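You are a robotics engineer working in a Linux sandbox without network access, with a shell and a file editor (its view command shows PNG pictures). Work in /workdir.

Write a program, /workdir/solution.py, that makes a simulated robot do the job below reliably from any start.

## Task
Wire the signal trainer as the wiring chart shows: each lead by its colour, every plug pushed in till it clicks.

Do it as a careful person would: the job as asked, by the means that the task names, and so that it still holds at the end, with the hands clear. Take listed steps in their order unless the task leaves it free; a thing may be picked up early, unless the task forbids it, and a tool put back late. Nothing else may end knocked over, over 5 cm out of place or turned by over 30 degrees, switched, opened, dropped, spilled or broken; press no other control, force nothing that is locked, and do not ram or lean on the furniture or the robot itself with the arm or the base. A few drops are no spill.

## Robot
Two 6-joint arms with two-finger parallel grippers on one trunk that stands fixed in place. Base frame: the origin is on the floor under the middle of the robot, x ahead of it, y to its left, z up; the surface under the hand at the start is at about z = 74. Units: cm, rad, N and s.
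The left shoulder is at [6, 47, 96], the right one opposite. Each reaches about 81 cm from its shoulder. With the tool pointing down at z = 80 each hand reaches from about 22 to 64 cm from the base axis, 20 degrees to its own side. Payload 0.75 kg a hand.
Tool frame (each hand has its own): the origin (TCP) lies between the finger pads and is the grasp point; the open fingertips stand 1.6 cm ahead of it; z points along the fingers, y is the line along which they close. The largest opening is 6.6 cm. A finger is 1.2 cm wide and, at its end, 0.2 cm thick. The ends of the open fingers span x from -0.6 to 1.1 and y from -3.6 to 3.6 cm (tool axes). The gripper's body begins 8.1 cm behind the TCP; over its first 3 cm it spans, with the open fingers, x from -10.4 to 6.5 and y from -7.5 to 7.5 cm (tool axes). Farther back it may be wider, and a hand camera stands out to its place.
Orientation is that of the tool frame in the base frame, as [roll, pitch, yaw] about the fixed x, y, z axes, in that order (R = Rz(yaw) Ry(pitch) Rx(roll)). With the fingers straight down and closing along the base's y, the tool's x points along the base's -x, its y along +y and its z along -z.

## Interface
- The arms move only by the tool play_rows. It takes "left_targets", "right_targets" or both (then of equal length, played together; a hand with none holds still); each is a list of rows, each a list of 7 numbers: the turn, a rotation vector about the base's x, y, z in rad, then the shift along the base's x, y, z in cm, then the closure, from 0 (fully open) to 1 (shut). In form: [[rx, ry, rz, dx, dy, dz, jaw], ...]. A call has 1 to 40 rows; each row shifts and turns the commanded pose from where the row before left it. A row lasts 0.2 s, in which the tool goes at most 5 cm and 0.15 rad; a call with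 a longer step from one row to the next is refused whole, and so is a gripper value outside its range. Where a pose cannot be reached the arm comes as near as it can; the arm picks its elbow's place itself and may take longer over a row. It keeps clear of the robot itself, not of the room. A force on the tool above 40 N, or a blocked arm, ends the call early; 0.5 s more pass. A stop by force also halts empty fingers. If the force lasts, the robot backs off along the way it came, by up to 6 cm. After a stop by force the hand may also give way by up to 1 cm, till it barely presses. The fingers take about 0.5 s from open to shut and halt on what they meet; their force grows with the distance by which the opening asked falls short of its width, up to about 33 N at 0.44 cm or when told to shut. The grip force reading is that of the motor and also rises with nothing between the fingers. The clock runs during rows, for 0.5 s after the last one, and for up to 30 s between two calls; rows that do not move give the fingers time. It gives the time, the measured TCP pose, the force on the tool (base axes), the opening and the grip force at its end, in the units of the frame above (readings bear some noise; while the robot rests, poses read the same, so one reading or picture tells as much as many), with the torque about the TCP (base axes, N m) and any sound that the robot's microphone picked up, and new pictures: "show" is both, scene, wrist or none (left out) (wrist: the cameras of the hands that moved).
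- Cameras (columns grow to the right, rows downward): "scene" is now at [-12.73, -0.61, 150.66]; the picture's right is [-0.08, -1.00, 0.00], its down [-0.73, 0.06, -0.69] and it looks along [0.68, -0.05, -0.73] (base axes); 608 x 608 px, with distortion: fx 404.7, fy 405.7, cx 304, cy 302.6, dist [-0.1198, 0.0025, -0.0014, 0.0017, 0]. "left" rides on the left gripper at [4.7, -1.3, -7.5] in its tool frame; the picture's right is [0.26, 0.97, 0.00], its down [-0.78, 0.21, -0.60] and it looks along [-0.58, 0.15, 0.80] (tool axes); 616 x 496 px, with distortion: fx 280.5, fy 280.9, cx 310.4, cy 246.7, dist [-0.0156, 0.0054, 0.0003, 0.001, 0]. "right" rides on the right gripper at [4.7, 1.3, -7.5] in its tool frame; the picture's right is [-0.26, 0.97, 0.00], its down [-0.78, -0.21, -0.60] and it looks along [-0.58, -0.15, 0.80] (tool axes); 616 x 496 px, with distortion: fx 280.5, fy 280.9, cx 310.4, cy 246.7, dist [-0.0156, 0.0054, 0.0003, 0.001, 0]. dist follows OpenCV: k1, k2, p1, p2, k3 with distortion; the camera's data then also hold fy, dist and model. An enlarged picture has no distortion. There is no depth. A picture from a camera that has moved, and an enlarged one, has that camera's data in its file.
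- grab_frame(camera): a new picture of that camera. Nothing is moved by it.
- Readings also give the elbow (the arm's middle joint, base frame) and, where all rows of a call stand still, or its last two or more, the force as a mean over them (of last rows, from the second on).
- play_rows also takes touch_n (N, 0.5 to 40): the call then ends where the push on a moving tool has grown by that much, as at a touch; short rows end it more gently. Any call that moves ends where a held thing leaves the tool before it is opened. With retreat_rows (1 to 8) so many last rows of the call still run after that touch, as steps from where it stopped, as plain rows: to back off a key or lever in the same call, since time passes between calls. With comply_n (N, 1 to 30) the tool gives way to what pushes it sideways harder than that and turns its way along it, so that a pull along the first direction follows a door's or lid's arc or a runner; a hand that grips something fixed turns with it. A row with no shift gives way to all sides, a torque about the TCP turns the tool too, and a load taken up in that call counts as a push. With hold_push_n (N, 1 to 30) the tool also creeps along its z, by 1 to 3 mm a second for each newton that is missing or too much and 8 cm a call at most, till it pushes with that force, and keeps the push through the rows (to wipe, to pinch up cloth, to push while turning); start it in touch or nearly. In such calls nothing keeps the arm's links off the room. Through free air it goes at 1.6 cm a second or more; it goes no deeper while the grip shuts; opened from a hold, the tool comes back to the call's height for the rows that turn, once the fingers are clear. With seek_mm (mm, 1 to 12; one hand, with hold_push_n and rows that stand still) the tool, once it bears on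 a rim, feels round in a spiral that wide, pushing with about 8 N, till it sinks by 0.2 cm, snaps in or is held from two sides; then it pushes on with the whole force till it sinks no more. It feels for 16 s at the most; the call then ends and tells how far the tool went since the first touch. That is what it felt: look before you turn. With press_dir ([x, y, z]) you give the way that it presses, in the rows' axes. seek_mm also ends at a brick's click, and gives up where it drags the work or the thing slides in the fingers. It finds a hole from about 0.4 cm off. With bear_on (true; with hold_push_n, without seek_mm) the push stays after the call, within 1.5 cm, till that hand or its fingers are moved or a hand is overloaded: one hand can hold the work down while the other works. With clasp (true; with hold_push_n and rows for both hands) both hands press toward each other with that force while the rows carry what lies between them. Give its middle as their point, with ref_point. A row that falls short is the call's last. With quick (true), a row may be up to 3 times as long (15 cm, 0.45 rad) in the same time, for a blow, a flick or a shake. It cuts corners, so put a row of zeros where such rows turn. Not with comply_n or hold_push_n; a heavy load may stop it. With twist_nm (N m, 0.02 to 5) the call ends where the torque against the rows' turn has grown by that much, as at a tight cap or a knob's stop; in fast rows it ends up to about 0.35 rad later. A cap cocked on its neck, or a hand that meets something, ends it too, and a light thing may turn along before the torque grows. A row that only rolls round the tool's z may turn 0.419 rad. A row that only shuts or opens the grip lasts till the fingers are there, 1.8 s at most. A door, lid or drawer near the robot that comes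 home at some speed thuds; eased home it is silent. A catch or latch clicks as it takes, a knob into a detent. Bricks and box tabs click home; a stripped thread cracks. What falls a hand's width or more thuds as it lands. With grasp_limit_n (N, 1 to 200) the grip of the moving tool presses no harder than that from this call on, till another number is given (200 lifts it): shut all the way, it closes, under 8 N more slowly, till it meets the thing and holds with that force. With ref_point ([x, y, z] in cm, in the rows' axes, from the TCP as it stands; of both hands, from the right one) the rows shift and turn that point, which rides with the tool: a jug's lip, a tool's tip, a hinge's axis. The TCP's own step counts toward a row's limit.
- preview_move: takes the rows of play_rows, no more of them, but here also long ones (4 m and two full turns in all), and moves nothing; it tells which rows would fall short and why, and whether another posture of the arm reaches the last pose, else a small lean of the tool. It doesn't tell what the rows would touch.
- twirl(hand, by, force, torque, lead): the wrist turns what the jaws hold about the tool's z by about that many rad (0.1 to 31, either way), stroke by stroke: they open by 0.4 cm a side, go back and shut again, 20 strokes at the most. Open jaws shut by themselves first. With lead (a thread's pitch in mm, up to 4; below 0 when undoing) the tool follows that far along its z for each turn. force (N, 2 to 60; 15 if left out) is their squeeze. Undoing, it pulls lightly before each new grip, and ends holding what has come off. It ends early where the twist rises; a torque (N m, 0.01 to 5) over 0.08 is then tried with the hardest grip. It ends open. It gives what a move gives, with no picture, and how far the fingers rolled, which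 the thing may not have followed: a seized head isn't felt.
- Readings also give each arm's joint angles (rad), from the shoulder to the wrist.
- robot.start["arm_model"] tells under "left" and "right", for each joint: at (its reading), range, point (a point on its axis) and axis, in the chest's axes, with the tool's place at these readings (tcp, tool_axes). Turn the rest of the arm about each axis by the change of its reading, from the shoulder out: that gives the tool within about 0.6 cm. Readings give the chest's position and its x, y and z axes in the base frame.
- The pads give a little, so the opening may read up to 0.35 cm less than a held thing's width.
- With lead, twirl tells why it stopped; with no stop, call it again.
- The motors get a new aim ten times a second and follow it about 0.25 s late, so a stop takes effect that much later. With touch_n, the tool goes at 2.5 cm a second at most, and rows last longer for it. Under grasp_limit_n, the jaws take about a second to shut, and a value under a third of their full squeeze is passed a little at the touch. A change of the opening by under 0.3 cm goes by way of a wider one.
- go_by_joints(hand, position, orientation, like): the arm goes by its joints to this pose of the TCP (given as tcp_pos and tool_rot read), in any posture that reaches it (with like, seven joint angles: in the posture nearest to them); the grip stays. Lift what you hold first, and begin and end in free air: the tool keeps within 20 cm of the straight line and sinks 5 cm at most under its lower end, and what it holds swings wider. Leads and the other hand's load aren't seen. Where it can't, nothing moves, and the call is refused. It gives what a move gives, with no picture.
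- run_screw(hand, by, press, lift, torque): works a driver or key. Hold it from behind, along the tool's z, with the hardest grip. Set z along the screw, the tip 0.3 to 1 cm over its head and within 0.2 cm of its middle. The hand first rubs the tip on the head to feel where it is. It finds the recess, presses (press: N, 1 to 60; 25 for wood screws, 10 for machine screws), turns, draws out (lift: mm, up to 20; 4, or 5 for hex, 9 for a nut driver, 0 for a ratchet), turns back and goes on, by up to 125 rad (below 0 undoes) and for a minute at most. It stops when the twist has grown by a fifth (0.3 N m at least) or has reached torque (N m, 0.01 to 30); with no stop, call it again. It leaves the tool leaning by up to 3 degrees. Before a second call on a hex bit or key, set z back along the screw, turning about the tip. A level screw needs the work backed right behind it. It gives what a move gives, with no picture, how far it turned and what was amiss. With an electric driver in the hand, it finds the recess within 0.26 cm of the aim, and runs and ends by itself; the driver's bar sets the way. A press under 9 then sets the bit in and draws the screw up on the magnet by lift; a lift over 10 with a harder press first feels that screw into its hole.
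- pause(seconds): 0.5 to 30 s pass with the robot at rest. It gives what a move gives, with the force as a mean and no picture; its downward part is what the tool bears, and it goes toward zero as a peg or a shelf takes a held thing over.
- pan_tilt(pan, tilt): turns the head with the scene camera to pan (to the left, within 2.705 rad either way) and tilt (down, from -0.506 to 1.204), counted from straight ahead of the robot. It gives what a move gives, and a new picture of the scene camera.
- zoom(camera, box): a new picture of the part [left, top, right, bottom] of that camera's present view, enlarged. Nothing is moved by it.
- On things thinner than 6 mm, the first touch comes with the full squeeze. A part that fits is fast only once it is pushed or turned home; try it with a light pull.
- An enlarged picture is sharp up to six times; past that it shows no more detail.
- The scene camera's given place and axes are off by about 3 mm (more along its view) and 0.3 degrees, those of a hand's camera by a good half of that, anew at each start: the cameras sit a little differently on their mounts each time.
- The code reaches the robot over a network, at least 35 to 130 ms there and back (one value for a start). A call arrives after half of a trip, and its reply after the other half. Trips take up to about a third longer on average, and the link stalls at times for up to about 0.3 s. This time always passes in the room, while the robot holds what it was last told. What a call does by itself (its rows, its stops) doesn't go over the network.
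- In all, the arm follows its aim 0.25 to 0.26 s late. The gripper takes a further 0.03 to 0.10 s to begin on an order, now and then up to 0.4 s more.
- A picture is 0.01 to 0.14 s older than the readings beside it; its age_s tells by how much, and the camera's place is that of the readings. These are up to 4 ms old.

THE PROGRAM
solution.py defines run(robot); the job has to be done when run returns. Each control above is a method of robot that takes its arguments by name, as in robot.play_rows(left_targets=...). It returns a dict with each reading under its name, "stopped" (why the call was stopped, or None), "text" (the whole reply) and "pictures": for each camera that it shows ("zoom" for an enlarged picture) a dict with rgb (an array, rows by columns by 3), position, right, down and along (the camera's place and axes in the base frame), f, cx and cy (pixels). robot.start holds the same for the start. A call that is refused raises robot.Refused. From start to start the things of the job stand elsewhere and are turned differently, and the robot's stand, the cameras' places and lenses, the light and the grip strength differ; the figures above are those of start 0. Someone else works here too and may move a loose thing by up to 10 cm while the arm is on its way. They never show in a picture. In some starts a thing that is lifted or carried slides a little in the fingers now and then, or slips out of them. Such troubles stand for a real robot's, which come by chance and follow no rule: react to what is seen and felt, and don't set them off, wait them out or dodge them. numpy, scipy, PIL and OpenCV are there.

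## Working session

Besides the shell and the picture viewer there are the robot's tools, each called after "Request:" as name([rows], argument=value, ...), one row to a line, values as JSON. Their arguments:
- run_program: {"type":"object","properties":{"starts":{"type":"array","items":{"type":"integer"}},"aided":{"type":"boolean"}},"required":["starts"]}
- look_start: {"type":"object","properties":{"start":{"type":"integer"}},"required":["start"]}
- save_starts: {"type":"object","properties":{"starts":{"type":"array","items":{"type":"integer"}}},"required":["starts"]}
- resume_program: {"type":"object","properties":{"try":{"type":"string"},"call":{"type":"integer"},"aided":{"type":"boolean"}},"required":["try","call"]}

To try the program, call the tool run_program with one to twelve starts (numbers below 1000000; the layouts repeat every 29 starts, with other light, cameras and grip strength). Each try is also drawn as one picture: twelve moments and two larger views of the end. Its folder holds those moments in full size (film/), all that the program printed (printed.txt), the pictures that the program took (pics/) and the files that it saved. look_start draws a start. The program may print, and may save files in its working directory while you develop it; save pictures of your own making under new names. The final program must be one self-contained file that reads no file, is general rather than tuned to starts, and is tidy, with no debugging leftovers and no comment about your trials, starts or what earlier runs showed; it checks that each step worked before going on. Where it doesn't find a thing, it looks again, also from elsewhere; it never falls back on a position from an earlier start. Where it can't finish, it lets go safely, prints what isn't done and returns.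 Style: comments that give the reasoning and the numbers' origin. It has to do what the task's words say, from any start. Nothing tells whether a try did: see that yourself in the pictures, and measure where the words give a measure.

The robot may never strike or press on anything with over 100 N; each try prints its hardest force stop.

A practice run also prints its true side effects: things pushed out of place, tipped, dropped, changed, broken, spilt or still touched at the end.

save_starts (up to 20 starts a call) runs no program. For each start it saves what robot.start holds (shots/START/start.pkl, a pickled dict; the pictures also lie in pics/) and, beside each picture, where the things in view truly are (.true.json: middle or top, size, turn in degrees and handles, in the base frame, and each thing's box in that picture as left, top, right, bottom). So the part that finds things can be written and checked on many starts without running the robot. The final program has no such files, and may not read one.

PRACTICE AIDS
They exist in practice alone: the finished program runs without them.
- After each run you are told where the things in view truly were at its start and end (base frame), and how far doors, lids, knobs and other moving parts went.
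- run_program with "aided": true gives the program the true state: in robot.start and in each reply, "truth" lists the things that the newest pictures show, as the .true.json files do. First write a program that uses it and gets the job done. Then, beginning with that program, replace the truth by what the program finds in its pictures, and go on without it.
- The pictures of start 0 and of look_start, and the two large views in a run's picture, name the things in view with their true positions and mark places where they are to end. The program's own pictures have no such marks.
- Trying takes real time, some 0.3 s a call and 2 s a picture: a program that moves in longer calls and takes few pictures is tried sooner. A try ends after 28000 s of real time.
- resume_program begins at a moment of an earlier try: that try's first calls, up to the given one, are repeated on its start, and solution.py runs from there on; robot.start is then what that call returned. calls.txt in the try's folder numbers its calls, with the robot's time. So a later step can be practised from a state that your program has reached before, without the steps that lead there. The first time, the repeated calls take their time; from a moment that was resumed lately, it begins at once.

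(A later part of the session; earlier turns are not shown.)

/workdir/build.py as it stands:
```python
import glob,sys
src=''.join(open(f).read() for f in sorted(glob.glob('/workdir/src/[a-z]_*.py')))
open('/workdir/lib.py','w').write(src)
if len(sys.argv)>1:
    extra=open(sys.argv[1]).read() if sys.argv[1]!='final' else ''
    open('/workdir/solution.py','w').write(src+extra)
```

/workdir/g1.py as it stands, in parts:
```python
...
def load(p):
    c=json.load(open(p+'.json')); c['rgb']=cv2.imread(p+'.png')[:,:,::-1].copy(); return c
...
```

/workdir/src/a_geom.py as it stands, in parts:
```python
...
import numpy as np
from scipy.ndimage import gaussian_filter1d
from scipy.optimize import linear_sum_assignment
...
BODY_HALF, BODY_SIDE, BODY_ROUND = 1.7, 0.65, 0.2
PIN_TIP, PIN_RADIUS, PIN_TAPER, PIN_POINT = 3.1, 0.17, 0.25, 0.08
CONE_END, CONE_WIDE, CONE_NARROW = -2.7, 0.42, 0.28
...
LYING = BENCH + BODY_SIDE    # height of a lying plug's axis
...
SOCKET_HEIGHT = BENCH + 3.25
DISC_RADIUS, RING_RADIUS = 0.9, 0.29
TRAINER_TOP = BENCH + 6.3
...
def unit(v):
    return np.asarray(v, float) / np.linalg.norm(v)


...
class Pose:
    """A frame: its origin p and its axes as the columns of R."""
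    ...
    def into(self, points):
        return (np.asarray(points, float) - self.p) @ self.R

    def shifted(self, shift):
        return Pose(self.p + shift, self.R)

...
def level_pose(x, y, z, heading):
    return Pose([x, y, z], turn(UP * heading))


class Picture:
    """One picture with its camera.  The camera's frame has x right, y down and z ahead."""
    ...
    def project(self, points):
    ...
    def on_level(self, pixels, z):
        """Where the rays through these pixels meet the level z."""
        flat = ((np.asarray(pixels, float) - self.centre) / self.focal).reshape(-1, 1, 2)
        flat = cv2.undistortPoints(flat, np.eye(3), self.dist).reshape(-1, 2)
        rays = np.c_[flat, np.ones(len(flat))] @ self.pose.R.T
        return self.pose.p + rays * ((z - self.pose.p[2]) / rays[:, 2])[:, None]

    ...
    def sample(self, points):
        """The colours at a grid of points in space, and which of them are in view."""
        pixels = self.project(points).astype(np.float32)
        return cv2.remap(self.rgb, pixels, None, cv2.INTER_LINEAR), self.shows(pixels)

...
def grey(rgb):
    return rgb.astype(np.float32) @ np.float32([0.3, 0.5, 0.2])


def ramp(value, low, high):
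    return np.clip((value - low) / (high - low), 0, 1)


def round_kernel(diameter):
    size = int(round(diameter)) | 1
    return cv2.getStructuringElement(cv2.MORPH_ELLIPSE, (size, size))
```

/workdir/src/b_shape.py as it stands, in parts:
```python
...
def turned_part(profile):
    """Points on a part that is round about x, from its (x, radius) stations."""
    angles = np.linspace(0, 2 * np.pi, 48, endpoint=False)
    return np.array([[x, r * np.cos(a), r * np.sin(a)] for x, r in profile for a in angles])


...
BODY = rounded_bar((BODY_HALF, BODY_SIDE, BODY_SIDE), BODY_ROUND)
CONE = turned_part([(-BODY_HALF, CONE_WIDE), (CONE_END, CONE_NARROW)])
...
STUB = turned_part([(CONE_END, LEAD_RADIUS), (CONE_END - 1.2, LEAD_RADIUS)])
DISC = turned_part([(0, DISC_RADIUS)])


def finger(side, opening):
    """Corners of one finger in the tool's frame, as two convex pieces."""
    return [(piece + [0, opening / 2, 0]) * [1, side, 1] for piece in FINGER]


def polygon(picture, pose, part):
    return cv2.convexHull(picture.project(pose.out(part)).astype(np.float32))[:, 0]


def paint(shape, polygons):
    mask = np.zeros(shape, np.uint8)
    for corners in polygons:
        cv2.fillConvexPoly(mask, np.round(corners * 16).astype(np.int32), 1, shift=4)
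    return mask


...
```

```bash
cd /workdir && python3 - <<'EOF'
s=open('/workdir/src/a_geom.py').read()
s=s.replace("3.1, 0.17, 0.25, 0.08","3.1, 0.15, 0.25, 0.07")
s=s.replace("DISC_RADIUS, RING_RADIUS = 0.9, 0.29","DISC_RADIUS = 0.9")
open('/workdir/src/a_geom.py','w').write(s)
s=open('/workdir/src/b_shape.py').read()
s=s.replace('''def finger(side, opening):
    """Corners of one finger in the tool's frame, as two convex pieces."""
    return [(piece + [0, opening / 2, 0]) * [1, side, 1] for piece in FINGER]
''','''def fingers(opening, grown=0.0):
    """Corners of both fingers in the tool's frame, as convex pieces, grown by so much all round."""
    pieces = []
    for side, piece in itertools.product((-1, 1), FINGER):
        corners = [[x, side * (opening / 2 + y), z] for x, z, thick in piece for y in (0, thick)]
        pieces.append((np.array(corners)[:, None] + grown * np.r_[np.eye(3), -np.eye(3)]).reshape(-1, 3))
    return pieces
''')
s=s.replace('''DISC = turned_part([(0, DISC_RADIUS)])
''','''DISC = turned_part([(0, DISC_RADIUS)])

# A finger's blade and knuckle as corners (x, z, thickness) in the tool's frame, triangulated from
# the hand camera's pictures at several openings.
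FINGER = ([(0.8, 1.55, 0.2), (-0.25, 1.55, 0.2), (-1.3, -5.9, 1.9), (2.0, -4.0, 1.9)],
          [(2.0, -4.0, 1.9), (3.05, -5.1, 1.9), (3.05, -6.2, 1.9), (2.2, -6.9, 1.9), (-1.3, -6.9, 1.9)])
''')
open('/workdir/src/b_shape.py','w').write(s)
EOF
cat > src/c_bench.py <<'EOF'


# ---------------------------------------------------------------- finding plugs on the bench

# Hue in degrees, how far it may be off, and the saturations between which a colour counts more and
# more.  Green needs the most, because the bench is a pale green; yellow is narrow against card.
HUES = {"red": (2, 25, 0.22, 0.42), "yellow": (46, 12, 0.3, 0.5),
        "green": (133, 22, 0.33, 0.48), "blue": (222, 25, 0.25, 0.45)}
COLOURS = (*HUES, "black")
BENCH_TINT = np.float32([0.80, 1.0, 0.88])   # red, green and blue of the bench in neutral light


def hsv(rgb):
    return np.moveaxis(cv2.cvtColor(np.float32(rgb) / 255, cv2.COLOR_RGB2HSV), -1, 0)


def bench_colour(rgb):
    """The colour of the bench in a picture, which tells that camera's brightness and cast."""
    hue, saturation, value = hsv(rgb)
    pale_green = (abs(hue - 140) < 55) & (saturation > 0.08) & (saturation < 0.4) & (value > 0.2)
    return np.median(rgb[pale_green], axis=0) if pale_green.sum() > 200 else 130 * BENCH_TINT


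def likeness(rgb, colour, bench):
    """How much each pixel looks like a lead of this colour, from 0 to 1."""
    # Half of the bench's tint is put down to the light: it also takes colour from what is near.
    hue, saturation, value = hsv(rgb * np.sqrt(BENCH_TINT * bench[1] / bench))
    value = value * 255 / bench[1]
    if colour == "black":
        greener = ramp(saturation * value, 0.08, 0.14) * (abs(hue - 140) < 45)
        return ramp(value, 0.72, 0.5) * ramp(saturation * value, 0.2, 0.12) * (1 - greener)
    middle, width, pale, full = HUES[colour]
    off = abs((hue - middle + 180) % 360 - 180)
    return ramp(off, 1.4 * width, width) * ramp(saturation, pale, full) * ramp(value, 0.1, 0.2)


def finger_mask(picture, tool, opening, grown=0.25):
    return paint(picture.rgb.shape[:2], [polygon(picture, tool, piece) for piece in fingers(opening, grown)])


class BenchMap:
    """A patch of the bench as seen from one place, laid flat at the height of a lying plug."""

    CELL = 0.125

    def __init__(self, pictures, low, high, hidden=None):
        self.eye, self.low = pictures[0].pose.p, np.array(low, float)
        x, y = np.meshgrid(*(np.arange(a, b, self.CELL) for a, b in zip(low, high)))
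        self.points = np.stack([x, y, np.full_like(x, LYING)], -1)
        self.rgb, self.known = np.zeros(self.points.shape, np.uint8), np.zeros(x.shape, bool)
        for picture in pictures:
            colours, shown = picture.sample(self.points)
            if hidden is not None:
                shown &= cv2.remap(hidden, picture.project(self.points).astype(np.float32), None, cv2.INTER_NEAREST) == 0
            self.rgb[shown] = colours[shown]
            self.known |= shown
        bench = bench_colour(self.rgb)
        self.like = {colour: likeness(self.rgb, colour, bench) * self.known for colour in COLOURS}
        # Anything dark that is far wider than a plug is the robot itself or some other part.
        dark = np.uint8((self.like["black"] > 0.3) | ~self.known)
        self.known &= cv2.dilate(cv2.morphologyEx(dark, cv2.MORPH_OPEN, self.disc(3.2)), self.disc(0.3)) == 0
        tint = self.rgb / np.maximum(self.rgb.sum(-1, keepdims=True), 1) - bench / bench.sum()
        self.bare = ramp(np.linalg.norm(tint, axis=-1), 0.075, 0.045) * ramp(self.like["black"], 0.7, 0.3)

    def disc(self, diameter):
        return round_kernel(diameter / self.CELL)

    def cells(self, points):
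        """Where points in space show in the map, as (column, row)."""
        rays = np.asarray(points, float) - self.eye
        flat = self.eye + rays * ((LYING - self.eye[2]) / rays[..., 2:])
        return (flat[..., :2] - self.low) / self.CELL

    def cover(self, pose, parts):
        hulls = [cv2.convexHull(self.cells(pose.out(part)).astype(np.float32))[:, 0] for part in parts]
        return paint(self.known.shape, hulls)

    def at(self, layer, points):
        cells = np.round(self.cells(points)).astype(int)
        return layer[np.clip(cells[..., 1], 0, layer.shape[0] - 1), np.clip(cells[..., 0], 0, layer.shape[1] - 1)]

    def plugs(self, colour):
        """(score, pose) of what looks like a plug of this colour, the best first."""
        # Where another lead lies on top nothing is known of this one.
        others = np.max([self.like[other] for other in HUES if other != colour], axis=0)
        known = np.float32(self.known & (cv2.dilate(others, self.disc(0.3)) < 0.5))
        like = np.float32(self.like[colour]) * known
        lumps = cv2.GaussianBlur(like, (0, 0), 0.5 / self.CELL) - cv2.GaussianBlur(like, (0, 0), 2 / self.CELL)
        rows, columns = np.nonzero((lumps == cv2.dilate(lumps, self.disc(2.5))) & (lumps > 0.2))
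        layers = [np.pad(np.float32(layer), 60) for layer in (like, known, (1 - self.bare) * self.known)]
        found = [self.match_plug(layers, rows[k], columns[k]) for k in np.argsort(-lumps[rows, columns])[:7]]
        kept = []
        for score, pose in sorted(found, key=lambda hit: -hit[0]):
            if all(np.linalg.norm(pose.p - other.p) > 1.3 and abs(other.into(pose.p)[1]) + max(
                    abs(other.into(pose.p)[0]) - 3.0, 0) > 1.1 for _, other in kept):
                kept.append((score, pose))
        return kept

    def match_plug(self, layers, row, column):
        """The lying plug that best explains the lump at a cell: colour inside, none just outside."""
        windows = [layer[row:row + 121, column:column + 121] for layer in layers]
        centre = self.points[row, column]
        best = (-1.0, None)
        for heading in np.radians(np.arange(0, 360, 10)):
            pose = level_pose(*centre, heading)
            hulls = [cv2.convexHull(np.float32(self.cells(pose.out(part)) - [column, row] + 44))[:, 0]
                     for part in (BODY, CONE, STUB)]
            inside = paint((89, 89), hulls)
            rim = cv2.dilate(paint((89, 89), hulls[:2]), self.disc(1.4)) & ~cv2.dilate(inside, self.disc(0.3))
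            sums = [[cv2.matchTemplate(window, np.float32(mask), cv2.TM_CCORR) for window in windows[:count]]
                    for mask, count in ((inside, 2), (rim, 3))]
            (colour_in, known_in), (colour_out, known_out, cluttered) = sums
            # A hidden part neither speaks for a plug nor fully against it.
            score = (colour_in / (0.75 * known_in + 0.25 * inside.sum()) - colour_out / (known_out + 20)
                     - 0.3 * cluttered / rim.sum())
            _, top, _, at = cv2.minMaxLoc(score)
            if top > best[0]:
                best = (top, pose.shifted(np.r_[(np.array(at) - 16) * self.CELL, 0]))
        return best
EOF
cat > src/d_trainer.py <<'EOF'


# ---------------------------------------------------------------- the trainer and its chart

def blobs(mask, least):
    """The pixels (column, row) of each connected part of a mask that has at least so many."""
    count, labels, stats, _ = cv2.connectedComponentsWithStats(np.uint8(mask))
    for k in range(1, count):
        left, top, width, height, area = stats[k]
        if area >= least:
            yield np.argwhere(labels[top:top + height, left:left + width] == k)[:, ::-1] + [left, top]


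def ink(image, width):
    """How dark each pixel is against the ground round it, for marks narrower than width."""
    ground = cv2.morphologyEx(cv2.GaussianBlur(image, (0, 0), 1), cv2.MORPH_CLOSE, round_kernel(width))
    return np.clip(1 - image / np.maximum(ground, 1), 0, 1)


def find_row(pictures):
    """The trainer's frame from its row of dark discs, and the row's ends along that frame's y.

    The frame's x points into the sockets, and its origin lies between the outer ones."""
    spots = []
    for picture in pictures:
        scale = picture.focal[0] / 100      # pixels to a cm at the back of the bench
        for pixels in blobs(ink(grey(picture.rgb), 2.6 * scale) > 0.4, scale ** 2):
            flat = picture.on_level(pixels, SOCKET_HEIGHT)[:, :2]
            filled = len(pixels) / (cv2.contourArea(cv2.convexHull(np.int32(pixels))) + np.sqrt(3 * len(pixels)))
            # A filled circle's spread in any direction is half its radius.
            if filled > 0.85 and np.all(abs(2 * flat.std(0) / DISC_RADIUS - 1) < 0.25):
                spots.append(flat.mean(0))
    spots, row = np.array(spots).reshape(-1, 2), []
    for a, b in itertools.combinations(spots, 2):
        if abs(a[1] - b[1]) > max(8, 2 * abs(a[0] - b[0])):
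            along = unit(b - a)
            near = spots[(abs((spots - a) @ [along[1], -along[0]]) < 0.2) & (abs((spots - a) @ along) < 60)]
            row = max(row, near, key=len)
    if len(row) < 6:
        return None
    slope, offset = np.polyfit(row[:, 1], row[:, 0], 1)
    middle = (row[:, 1].min() + row[:, 1].max()) / 2
    frame = level_pose(slope * middle + offset, middle, SOCKET_HEIGHT, -np.arctan(slope))
    return frame, np.ptp(row[:, 1]) / 2


class Face:
    """The trainer's front as a flat picture, with its sockets and the word over each."""

    CELL, BELOW, ABOVE = 0.05, 2.0, 2.9

    def __init__(self, frame, reach, pictures):
        self.frame, self.reach = frame, reach
        self.image = np.zeros(self.grid(0, reach).shape[:2], np.float32)
        for picture in pictures:
            colours, shown = picture.sample(frame.out(self.grid(0, reach)))
            shown = shown.all(0)
            self.image[:, shown] = grey(colours)[:, shown]
        self.ink = ink(self.image, 2.4 / self.CELL)
        self.places = self.find_discs()
        self.words = [self.word_over(place) for place in self.places]

    def grid(self, middle, reach):
        """Points of the face in the trainer's frame, laid out as one reads it."""
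        y, z = np.meshgrid(middle - np.arange(-reach, reach, self.CELL), -np.arange(-self.ABOVE, self.BELOW, self.CELL))
        return np.stack([np.zeros_like(y), y, z], -1)

    def patch(self, place, reach):
        first = int(round((self.reach - place - reach) / self.CELL))
        return self.ink[:, max(first, 0):first + int(round(2 * reach / self.CELL))]

    def find_discs(self):
        half, row = int(1.25 / self.CELL), int(round(self.ABOVE / self.CELL))
        radius = np.hypot(*np.mgrid[-half:half + 1, -half:half + 1]) * self.CELL
        match = cv2.matchTemplate(self.ink[row - half - 3:row + half + 4], np.float32(radius < DISC_RADIUS),
                                  cv2.TM_CCOEFF_NORMED).max(0)
        peaks = np.flatnonzero((match == maximum_filter1d(match, 2 * half)) & (match > 0.7))
        return self.reach - (peaks + half) * self.CELL

    def word_over(self, place):
        # Labels stand 1.2 to 2.7 cm over the socket and are narrower than the sockets' spacing.
        label = self.patch(place, 2.2)[int((self.ABOVE - 2.7) / self.CELL):int((self.ABOVE - 1.1) / self.CELL)]
        return cut_word(label, 25)

    def socket(self, index):
        return self.frame @ Pose([0, self.places[index], 0], np.eye(3))


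def cut_word(darkness, least):
    """The word in a patch, stretched to one size.  What touches the patch's rim is no letter."""
    size = np.array(darkness.shape[::-1])
    letters = [pixels for pixels in blobs(darkness > 0.5 * np.percentile(darkness, 97), least)
               if pixels.min() > 0 and np.all(pixels.max(0) < size - 1) and np.ptp(pixels[:, 1]) > 0.2 * size[1]]
    if not letters:
        return None
    (left, top), (right, bottom) = np.vstack(letters).min(0), np.vstack(letters).max(0) + 1
    return cv2.GaussianBlur(cv2.resize(darkness[top:bottom, left:right], (120, 32)), (0, 0), 1.5)


def word_match(a, b):
    if a is None or b is None:
        return 0.0
    return float(cv2.matchTemplate(np.pad(a, 2, mode="edge"), b, cv2.TM_CCOEFF_NORMED).max())


def chart_bars(picture, frame, colours):
    """For each colour the two ends of the bar that stands for its lead on the chart."""
    scale = picture.focal[0] / 100
    paper = cv2.morphologyEx(picture.rgb, cv2.MORPH_CLOSE, round_kernel(3 * scale))
    _, saturation, value = hsv(paper)
    white = (saturation < 0.25) & (value > 0.6 * np.percentile(value, 95))
    # Seen against white paper, a bar is judged as if the bench had that paper's light.
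    light = np.median(paper[white], axis=0) * BENCH_TINT * 0.8
    bars = {}
    for colour in colours:
        mask = np.uint8((likeness(picture.rgb, colour, light) > 0.4) & white)
        if colour == "black":
            mask = cv2.morphologyEx(mask, cv2.MORPH_OPEN, round_kernel(0.4 * scale))
        for pixels in sorted(blobs(mask, 5 * scale), key=lambda pixels: -np.ptp(pixels[:, 0])):
            middle = pixels.mean(0)
            along = np.linalg.svd(pixels - middle, full_matrices=False)[2][0]
            along *= np.sign(along[0])
            reach, across = (pixels - middle) @ along, (pixels - middle) @ [along[1], -along[0]]
            behind = frame.into(picture.on_level([middle], TRAINER_TOP)[0])[0] > 5
            if behind and np.ptp(reach) > 8 * scale and np.ptp(reach) > 6 * np.ptp(across):
                bars[colour] = middle + np.outer([reach.min(), reach.max()], along)
                break
    return bars


def read_chart(picture, face):
    """For each colour the two sockets whose labels match the words at the ends of its bar."""
    bars = chart_bars(picture, face.frame, COLOURS)
    if len(bars) < len(COLOURS) or len(face.places) < 2 * len(bars):
        return None
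    order = sorted(bars, key=lambda colour: bars[colour][:, 1].mean())
    # The chart is laid flat with its bars 300 pixels long and 70 apart; a word's box takes up
    # 0.6 of that length beside each end and lies a little higher than the bar.
    flat = np.float32([[x, 70 * (k + 1)] for k in range(len(order)) for x in (200, 500)])
    warp, _ = cv2.findHomography(np.float32([bars[colour] for colour in order]).reshape(-1, 2), flat)
    chart = ink(cv2.warpPerspective(grey(picture.rgb), warp, (700, 420), borderMode=cv2.BORDER_REPLICATE), 31)
    words = [cut_word(chart[70 * k + 35:70 * k + 90, left:left + 180], 25)
             for k in range(len(order)) for left in (20, 500)]
    match = np.array([[word_match(word, label) for label in face.words] for word in words])
    _, sockets = linear_sum_assignment(-match)
    if np.any(match.argmax(1) != sockets) or match.max(1).min() < 0.6:
        return None
    return {colour: tuple(sockets[2 * k:2 * k + 2]) for k, colour in enumerate(order)}
EOF
sed -i 's/from scipy.ndimage import gaussian_filter1d/from scipy.ndimage import gaussian_filter1d, maximum_filter1d/' src/a_geom.py
python3 build.py && cat > t4.py <<'EOF'
from lib import *
import pickle,time,lib
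np.set_printoptions(precision=2,suppress=True,linewidth=200)
out=[]
for s in (1,4,13,16):
    log=pickle.load(open(f'runs/007_start{s}/log.pkl','rb'))
    Z=[Picture(log[i][2]['pictures']['zoom']) for i in range(3,9)]; S=Picture(log[2][2]['pictures']['scene'])
    t=time.time()
    frame,reach=find_row(Z[4:]); print(frame.p,frame.heading(),reach)
    face=Face(frame,reach+8,Z[:3]); print(face.places)
    print(chart_bars(S,frame,HUES).keys(),read_chart(Z[3],face),time.time()-t)
    out.append(cv2.resize(face.image,(1400,98)).astype(np.uint8))
    out.append(np.pad(np.hstack([w for w in face.words])*255,((0,0),(0,80))).astype(np.uint8))
    m=BenchMap(Z[4:],(16,-56),(58,56)); m.known&=frame.into(m.points)[...,0]<-2.3*0+2.0
    truth=[t for t in log[2][2]['truth'] if 'plug' in t['name']]
    for c in COLOURS:
        P=m.plugs(c); T=np.array([t['centre'] for t in truth if c in t['name']])
        print(c,[(round(sc,2),p.p[:2].round(1).tolist(),round(np.degrees(p.heading())),round(np.linalg.norm(T-p.p,axis=1).min(),1)) for sc,p in P[:4]])
    print(time.time()-t)
cv2.imwrite('/tmp/a.png',np.vstack(out))
EOF
python3 t4.py 2>&1 | sed 's/np.float64//g; s/np.int64//g'
```

```text
[54.73  1.22 77.25] 0.0010434186125010845 27.349285732792115
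[ 27.35  21.05  14.8    8.35   3.8   -0.75  -5.6  -10.15 -14.65 -21.15 -27.4 ]
dict_keys(['red', 'yellow', 'green', 'blue']) {'red': ((0), (4)), 'blue': ((1), (5)), 'yellow': ((2), (3)), 'green': ((6), (10)), 'black': ((8), (9))} 0.6679999828338623
red [(0.92, [36.5, 15.9], 100, (0.3)), (0.89, [33.9, -26.9], -90, (0.5)), (0.34, [38.1, -2.6], 60, (18.6)), (0.33, [39.0, 1.6], 80, (14.5))]
yellow [(0.85, [27.9, 19.5], 80, (0.3)), (0.82, [23.6, -24.0], -100, (0.3)), (0.5, [54.1, -47.6], -100, (38.5)), (0.46, [54.0, -37.9], 90, (33.4))]
green [(0.93, [44.6, -11.5], -90, (0.5)), (0.89, [47.2, 32.1], 90, (0.2)), (0.34, [47.0, 23.8], -90, (8.4)), (0.34, [47.4, 14.4], -90, (17.7))]
blue [(0.93, [51.0, 14.6], 80, (0.4)), (0.91, [52.0, -29.0], -80, (0.5)), (0.36, [51.1, -22.5], 100, (6.8)), (0.36, [50.0, 8.5], -100, (6.1))]
black [(0.89, [40.5, -28.1], -90, (0.4)), (0.85, [31.9, 14.2], 100, (0.3)), (0.19, [39.2, -45.1], 10, (16.8)), (0.18, [48.6, -37.9], 90, (12.7))]
7.702178478240967
[54.59  5.46 77.25] 0.004423614379766037 27.24202096840218
[ 27.19  20.99  14.79   8.34   3.84  -0.71  -5.51 -10.06 -14.56 -21.06 -27.31]
dict_keys(['red', 'yellow', 'green', 'blue']) None 0.607506275177002
red [(0.93, [45.1, 17.8], 90, (0.9)), (0.92, [48.5, -25.5], -90, (0.5)), (0.42, [47.1, 6.0], 100, (12.8)), (0.4, [48.2, -0.2], -80, (19.1))]
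yellow [(0.88, [22.6, 27.8], 90, (0.9)), (0.77, [26.1, -15.6], -90, (0.5)), (0.55, [53.1, -44.5], 10, (40.0)), (0.46, [54.0, -33.6], 90, (33.6))]
green [(0.91, [42.5, -9.6], -100, (0.4)), (0.8, [52.8, 32.1], 80, (1.0)), (0.39, [47.9, 12.5], -120, (21.2)), (0.39, [46.4, 7.9], 50, (17.7))]
blue [(0.95, [49.2, 38.1], 70, (0.9)), (0.9, [49.1, -5.0], -90, (0.4)), (0.42, [47.6, 4.2], -90, (9.0)), (0.41, [47.5, 12.1], 90, (16.9))]
black [(0.84, [31.6, 18.5], 90, (0.9)), (0.79, [27.9, -24.9], -100, (0.5)), (0.3, [46.6, -41.1], -150, (25.2)), (0.23, [38.5, -33.5], 90, (14.0))]
7.459967374801636
[53.27  1.71 77.25] 0.0006927132366715546 26.994914645122968
[ 26.99  20.79  14.59   8.24   3.74  -0.71  -5.51  -9.96 -14.46 -20.86 -27.01]
dict_keys(['red', 'yellow', 'green', 'blue']) None 0.6795203685760498
red [(0.88, [37.1, -10.6], -80, (1.2)), (0.86, [33.0, 32.5], 90, (0.8)), (0.33, [36.0, -2.9], 100, (8.9)), (0.33, [34.4, 7.8], -100, (19.7))]
yellow [(0.88, [22.4, -27.0], -90, (1.2)), (0.8, [21.2, 16.2], 90, (0.7)), (0.51, [51.6, -47.6], 10, (34.6)), (0.47, [52.5, -36.9], 90, (30.7))]
green [(0.88, [42.2, -12.8], -90, (1.4)), (0.86, [45.1, 30.2], 90, (1.1)), (0.34, [45.0, 24.8], -90, (5.5)), (0.33, [42.4, -7.2], 90, (6.6))]
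blue [(0.94, [50.5, 34.6], 90, (1.1)), (0.89, [50.6, -8.5], -90, (1.4)), (0.36, [50.1, -2.6], 100, (7.0)), (0.34, [50.6, 23.2], 100, (11.3))]
black [(0.67, [27.5, 14.5], 90, (0.8)), (0.48, [26.2, -29.6], -100, (0.9)), (0.2, [37.1, -37.0], 90, (12.4)), (0.16, [47.2, -36.9], 90, (21.4))]
8.458294153213501
[54.06 -9.63 77.25] 0.0012559144932727966 27.245466547492136
[ 27.2   21.    14.8    8.4    3.85  -0.65  -5.5  -10.05 -14.6  -21.05]
dict_keys(['red', 'yellow', 'green', 'blue']) None 0.7383444309234619
red [(0.89, [33.5, -35.2], -90, (0.4)), (0.87, [35.4, 8.0], 90, (0.7)), (0.33, [36.1, -0.5], -80, (9.2)), (0.32, [32.6, -24.8], 100, (10.2))]
yellow [(0.88, [27.8, -46.5], -90, (0.6)), (0.85, [26.2, -2.8], 90, (0.7)), (0.46, [52.5, -55.1], -10, (26.1)), (0.42, [53.4, -48.6], 90, (25.5))]
green [(0.86, [40.1, 20.8], 110, (1.0)), (0.86, [52.2, -20.9], -70, (0.4)), (0.44, [45.9, -1.4], 100, (20.3)), (0.33, [48.4, -12.1], 120, (9.4))]
blue [(0.94, [50.8, -41.6], -80, (0.6)), (0.86, [45.0, 1.8], 100, (0.8)), (0.47, [46.1, -3.4], 90, (5.9)), (0.42, [47.5, -10.6], -70, (13.3))]
black [(0.88, [43.1, -40.2], -80, (0.4)), (0.69, [31.0, 0.8], 120, (0.9)), (0.63, [49.0, -55.6], 0, (16.7)), (0.54, [40.2, -56.1], -20, (16.5))]
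11.016701221466064
Traceback (most recent call last):
  File "/workdir/t4.py", line 20, in <module>
    cv2.imwrite('/tmp/a.png',np.vstack(out))
                             ~~~~~~~~~^^^^^
ValueError: all the input array dimensions except for the concatenation axis must match exactly, but along dimension 1, the array at index 0 has size 1400 and the array at index 7 has size 1280
```

View /tmp/a.png

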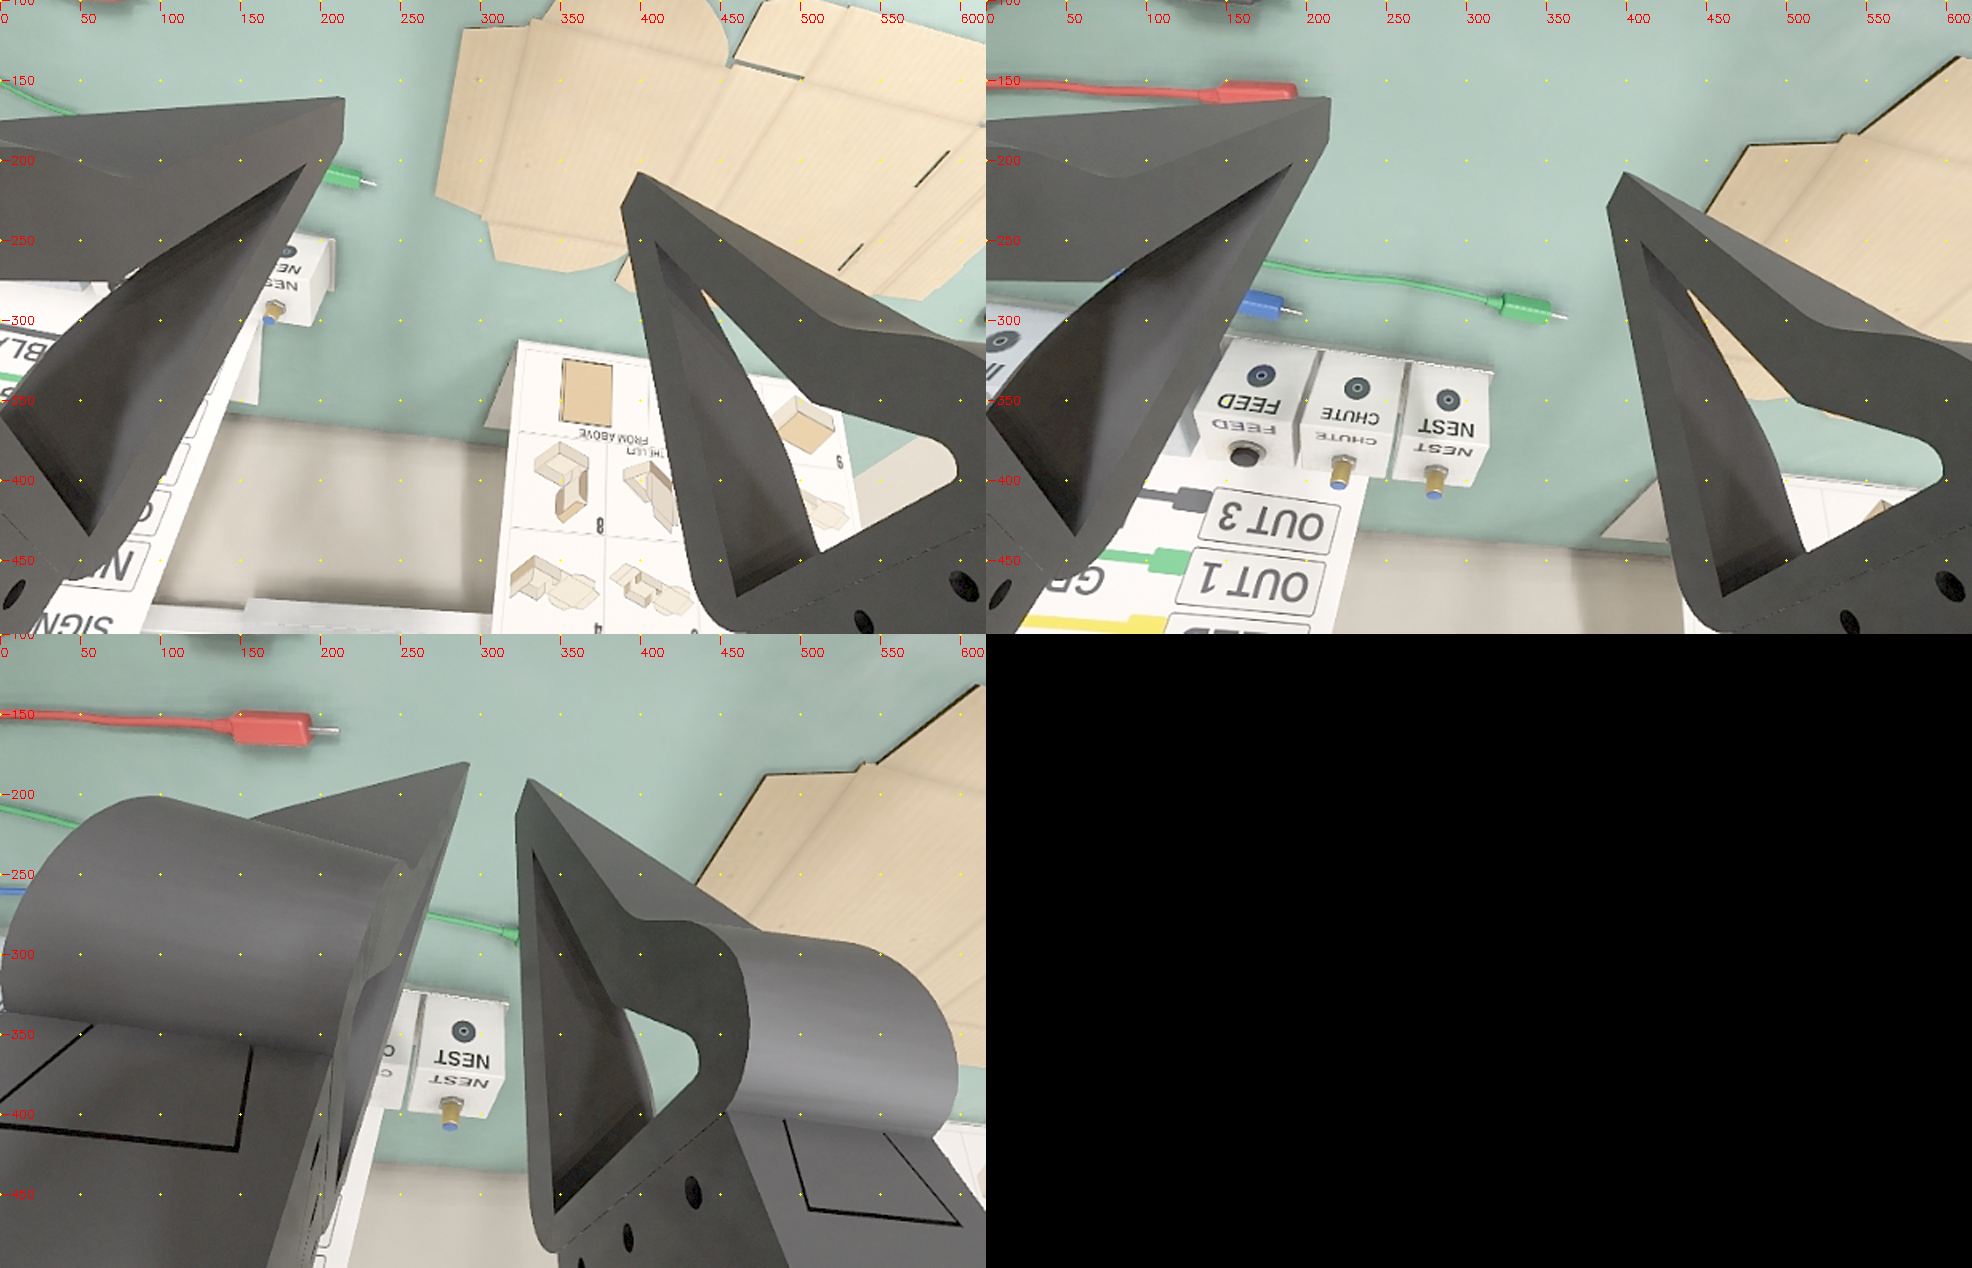

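```bash
cd /workdir && cat > t5.py <<'EOF'
from lib import *
import pickle,time,lib
np.set_printoptions(precision=2,suppress=True,linewidth=200)
out=[]
for s in (4,13,16):
    log=pickle.load(open(f'runs/007_start{s}/log.pkl','rb'))
    Z=[Picture(log[i][2]['pictures']['zoom']) for i in range(3,9)]
    frame,reach=find_row(Z[4:]); face=Face(frame,reach+8,Z[:3])
    bars=chart_bars(Z[3],frame,COLOURS); print({k:v.round().tolist() for k,v in bars.items()})
    im=Z[3].rgb[100:500,:,::-1].copy()
    for b in bars.values():
        for p in b: cv2.circle(im,(int(p[0]),int(p[1]-100)),3,(255,0,255),-1)
    m=BenchMap(Z[4:],(16,-56),(58,56))
    o=np.hstack([m.rgb[...,::-1],cv2.cvtColor(np.uint8(m.like['black']*255*(0.3+0.7*m.known)),cv2.COLOR_GRAY2BGR),cv2.cvtColor(np.uint8(m.bare*255),cv2.COLOR_GRAY2BGR)])
    o=cv2.resize(o,(608,540),interpolation=cv2.INTER_AREA)
    out.append(np.vstack([im,o]))
cv2.imwrite('/tmp/a.png',np.hstack(out))
EOF
python3 t5.py
```

```text
{'red': [[34.0, 228.0], [284.0, 213.0]], 'yellow': [[46.0, 338.0], [290.0, 322.0]], 'green': [[53.0, 391.0], [293.0, 375.0]], 'blue': [[40.0, 284.0], [287.0, 268.0]], 'black': [[59.0, 443.0], [297.0, 426.0]]}
{'red': [[295.0, 215.0], [542.0, 231.0]], 'yellow': [[289.0, 323.0], [530.0, 340.0]], 'green': [[286.0, 375.0], [524.0, 392.0]], 'blue': [[292.0, 269.0], [535.0, 286.0]], 'black': [[283.0, 425.0], [518.0, 444.0]]}
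{'red': [[366.0, 200.0], [607.0, 205.0]], 'yellow': [[363.0, 309.0], [605.0, 314.0]], 'green': [[362.0, 362.0], [600.0, 367.0]], 'blue': [[365.0, 255.0], [607.0, 260.0]], 'black': [[360.0, 413.0], [596.0, 419.0]]}
```

View /tmp/a.png

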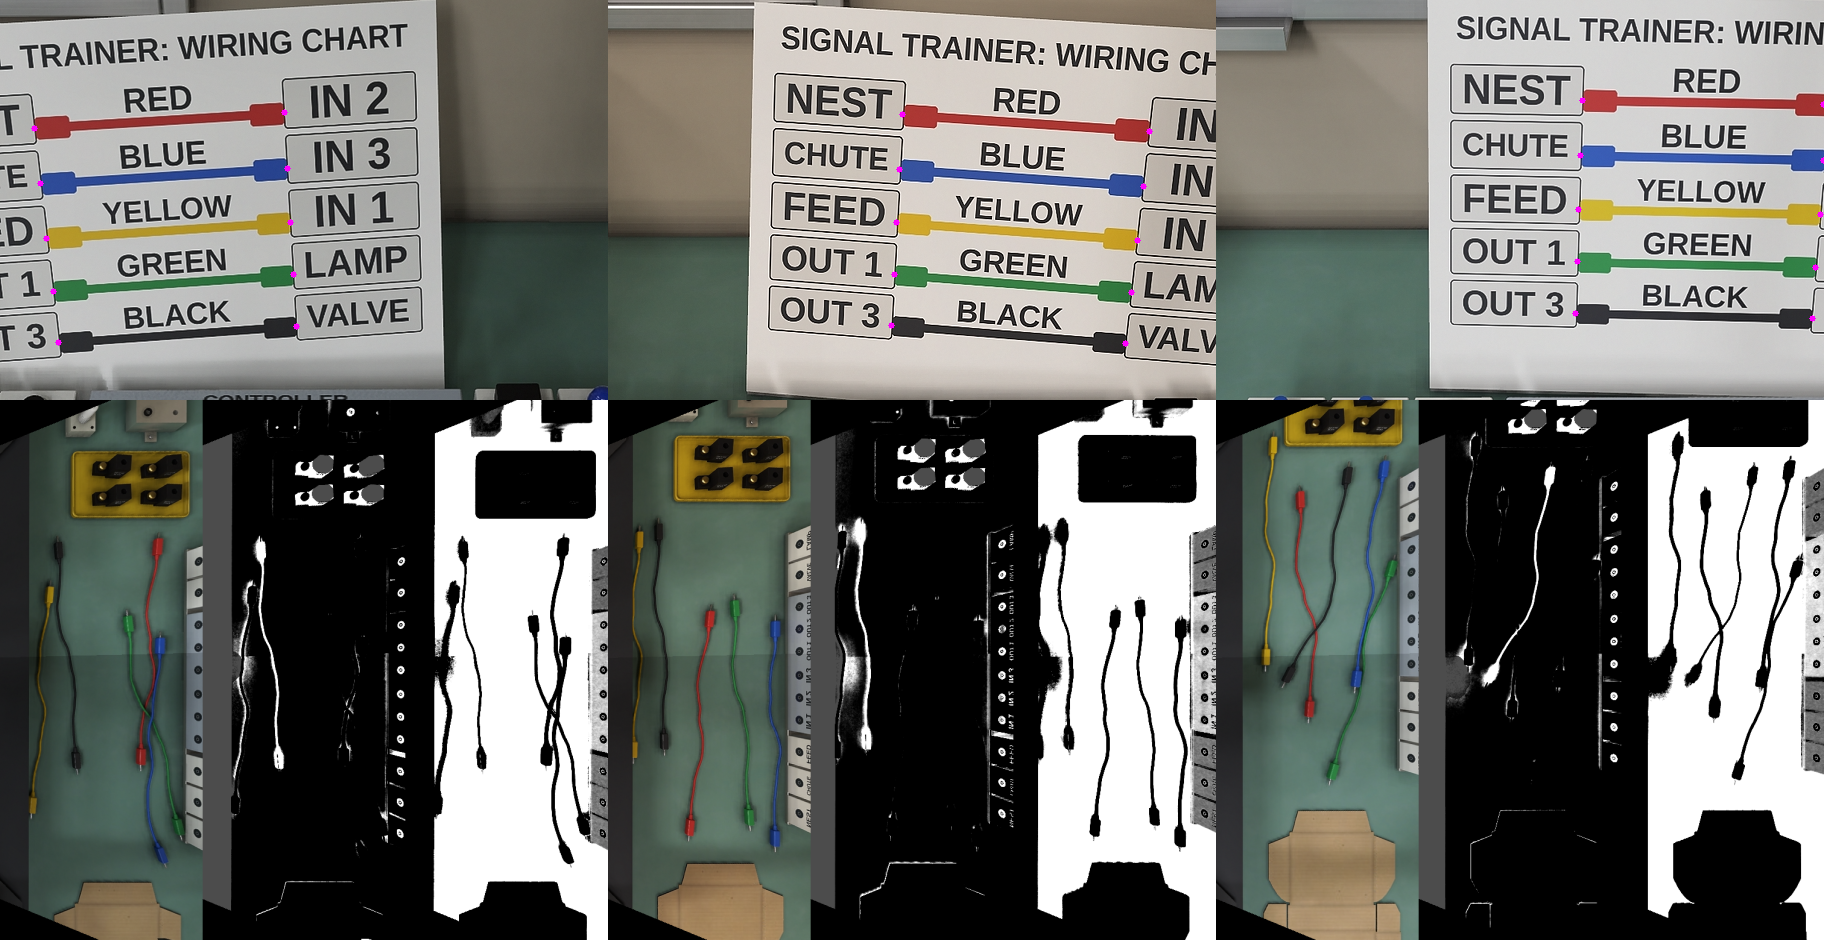

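```bash
cd /workdir && cat > t6.py <<'EOF'
from lib import *
import pickle
np.set_printoptions(precision=2,suppress=True,linewidth=200)
out=[]
for s in (1,4,13,16):
    log=pickle.load(open(f'runs/007_start{s}/log.pkl','rb'))
    Z=[Picture(log[i][2]['pictures']['zoom']) for i in range(7,9)]
    truth=[t['centre'] for t in log[2][2]['truth'] if t['name']=='black plug']
    row=[]
    for c in truth:
        pic=Z[0] if c[1]<0 else Z[1]; b=bench_colour(pic.rgb)
        u,v=pic.project(np.array(c)).astype(int); w=np.pad(pic.rgb,((60,60),(60,60),(0,0)))[v+30:v+90,u+10:u+110].astype(np.float32)
        n=cv2.GaussianBlur(w,(0,0),0.8)/b
        g=(n[...,1]-(n[...,0]*0.7+n[...,2]*0.3))/(n[...,1]+0.15)
        row+=[np.clip(w[...,::-1]*2,0,255),np.repeat(np.clip(n[...,1]*200,0,255)[...,None],3,2),np.repeat(np.clip(-g*800+40,0,255)[...,None],3,2)]
        print(s,b,np.round(n[25:36:2,50,1],2),np.round(g[25:36:2,50],2))
    out.append(np.hstack(row))
cv2.imwrite('/tmp/a.png',cv2.resize(np.vstack(out).astype(np.uint8),None,fx=2.6,fy=2.6,interpolation=cv2.INTER_NEAREST))
EOF
python3 t6.py
```

```text
1 [ 79. 104.  93.] [0.36 0.34 0.48 0.38 0.19 0.18] [-0.18 -0.18 -0.19 -0.16 -0.07 -0.  ]
1 [ 87. 113. 101.] [0.32 0.37 0.41 0.23 0.22 0.39] [-0.18 -0.18 -0.17 -0.11 -0.08 -0.02]
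4 [62. 82. 74.] [0.35 0.35 0.4  0.41 0.2  0.18] [-0.18 -0.17 -0.19 -0.16 -0.08 -0.01]
4 [69. 91. 81.] [0.27 0.26 0.3  0.22 0.14 0.14] [-0.2  -0.18 -0.19 -0.13 -0.07 -0.01]
13 [76. 94. 82.] [0.73 0.65 0.51 0.31 0.34 0.34] [-0.01 -0.01 -0.07 -0.15 -0.16 -0.18]
13 [79. 98. 84.] [0.69 0.64 0.37 0.26 0.27 0.25] [-0.   -0.03 -0.08 -0.17 -0.16 -0.17]
16 [ 85. 111. 101.] [0.48 0.4  0.29 0.29 0.29 0.28] [-0.04 -0.14 -0.2  -0.19 -0.2  -0.19]
16 [ 86. 112. 102.] [0.61 0.32 0.31 0.31 0.31 0.33] [-0.05 -0.16 -0.2  -0.2  -0.18 -0.17]
```

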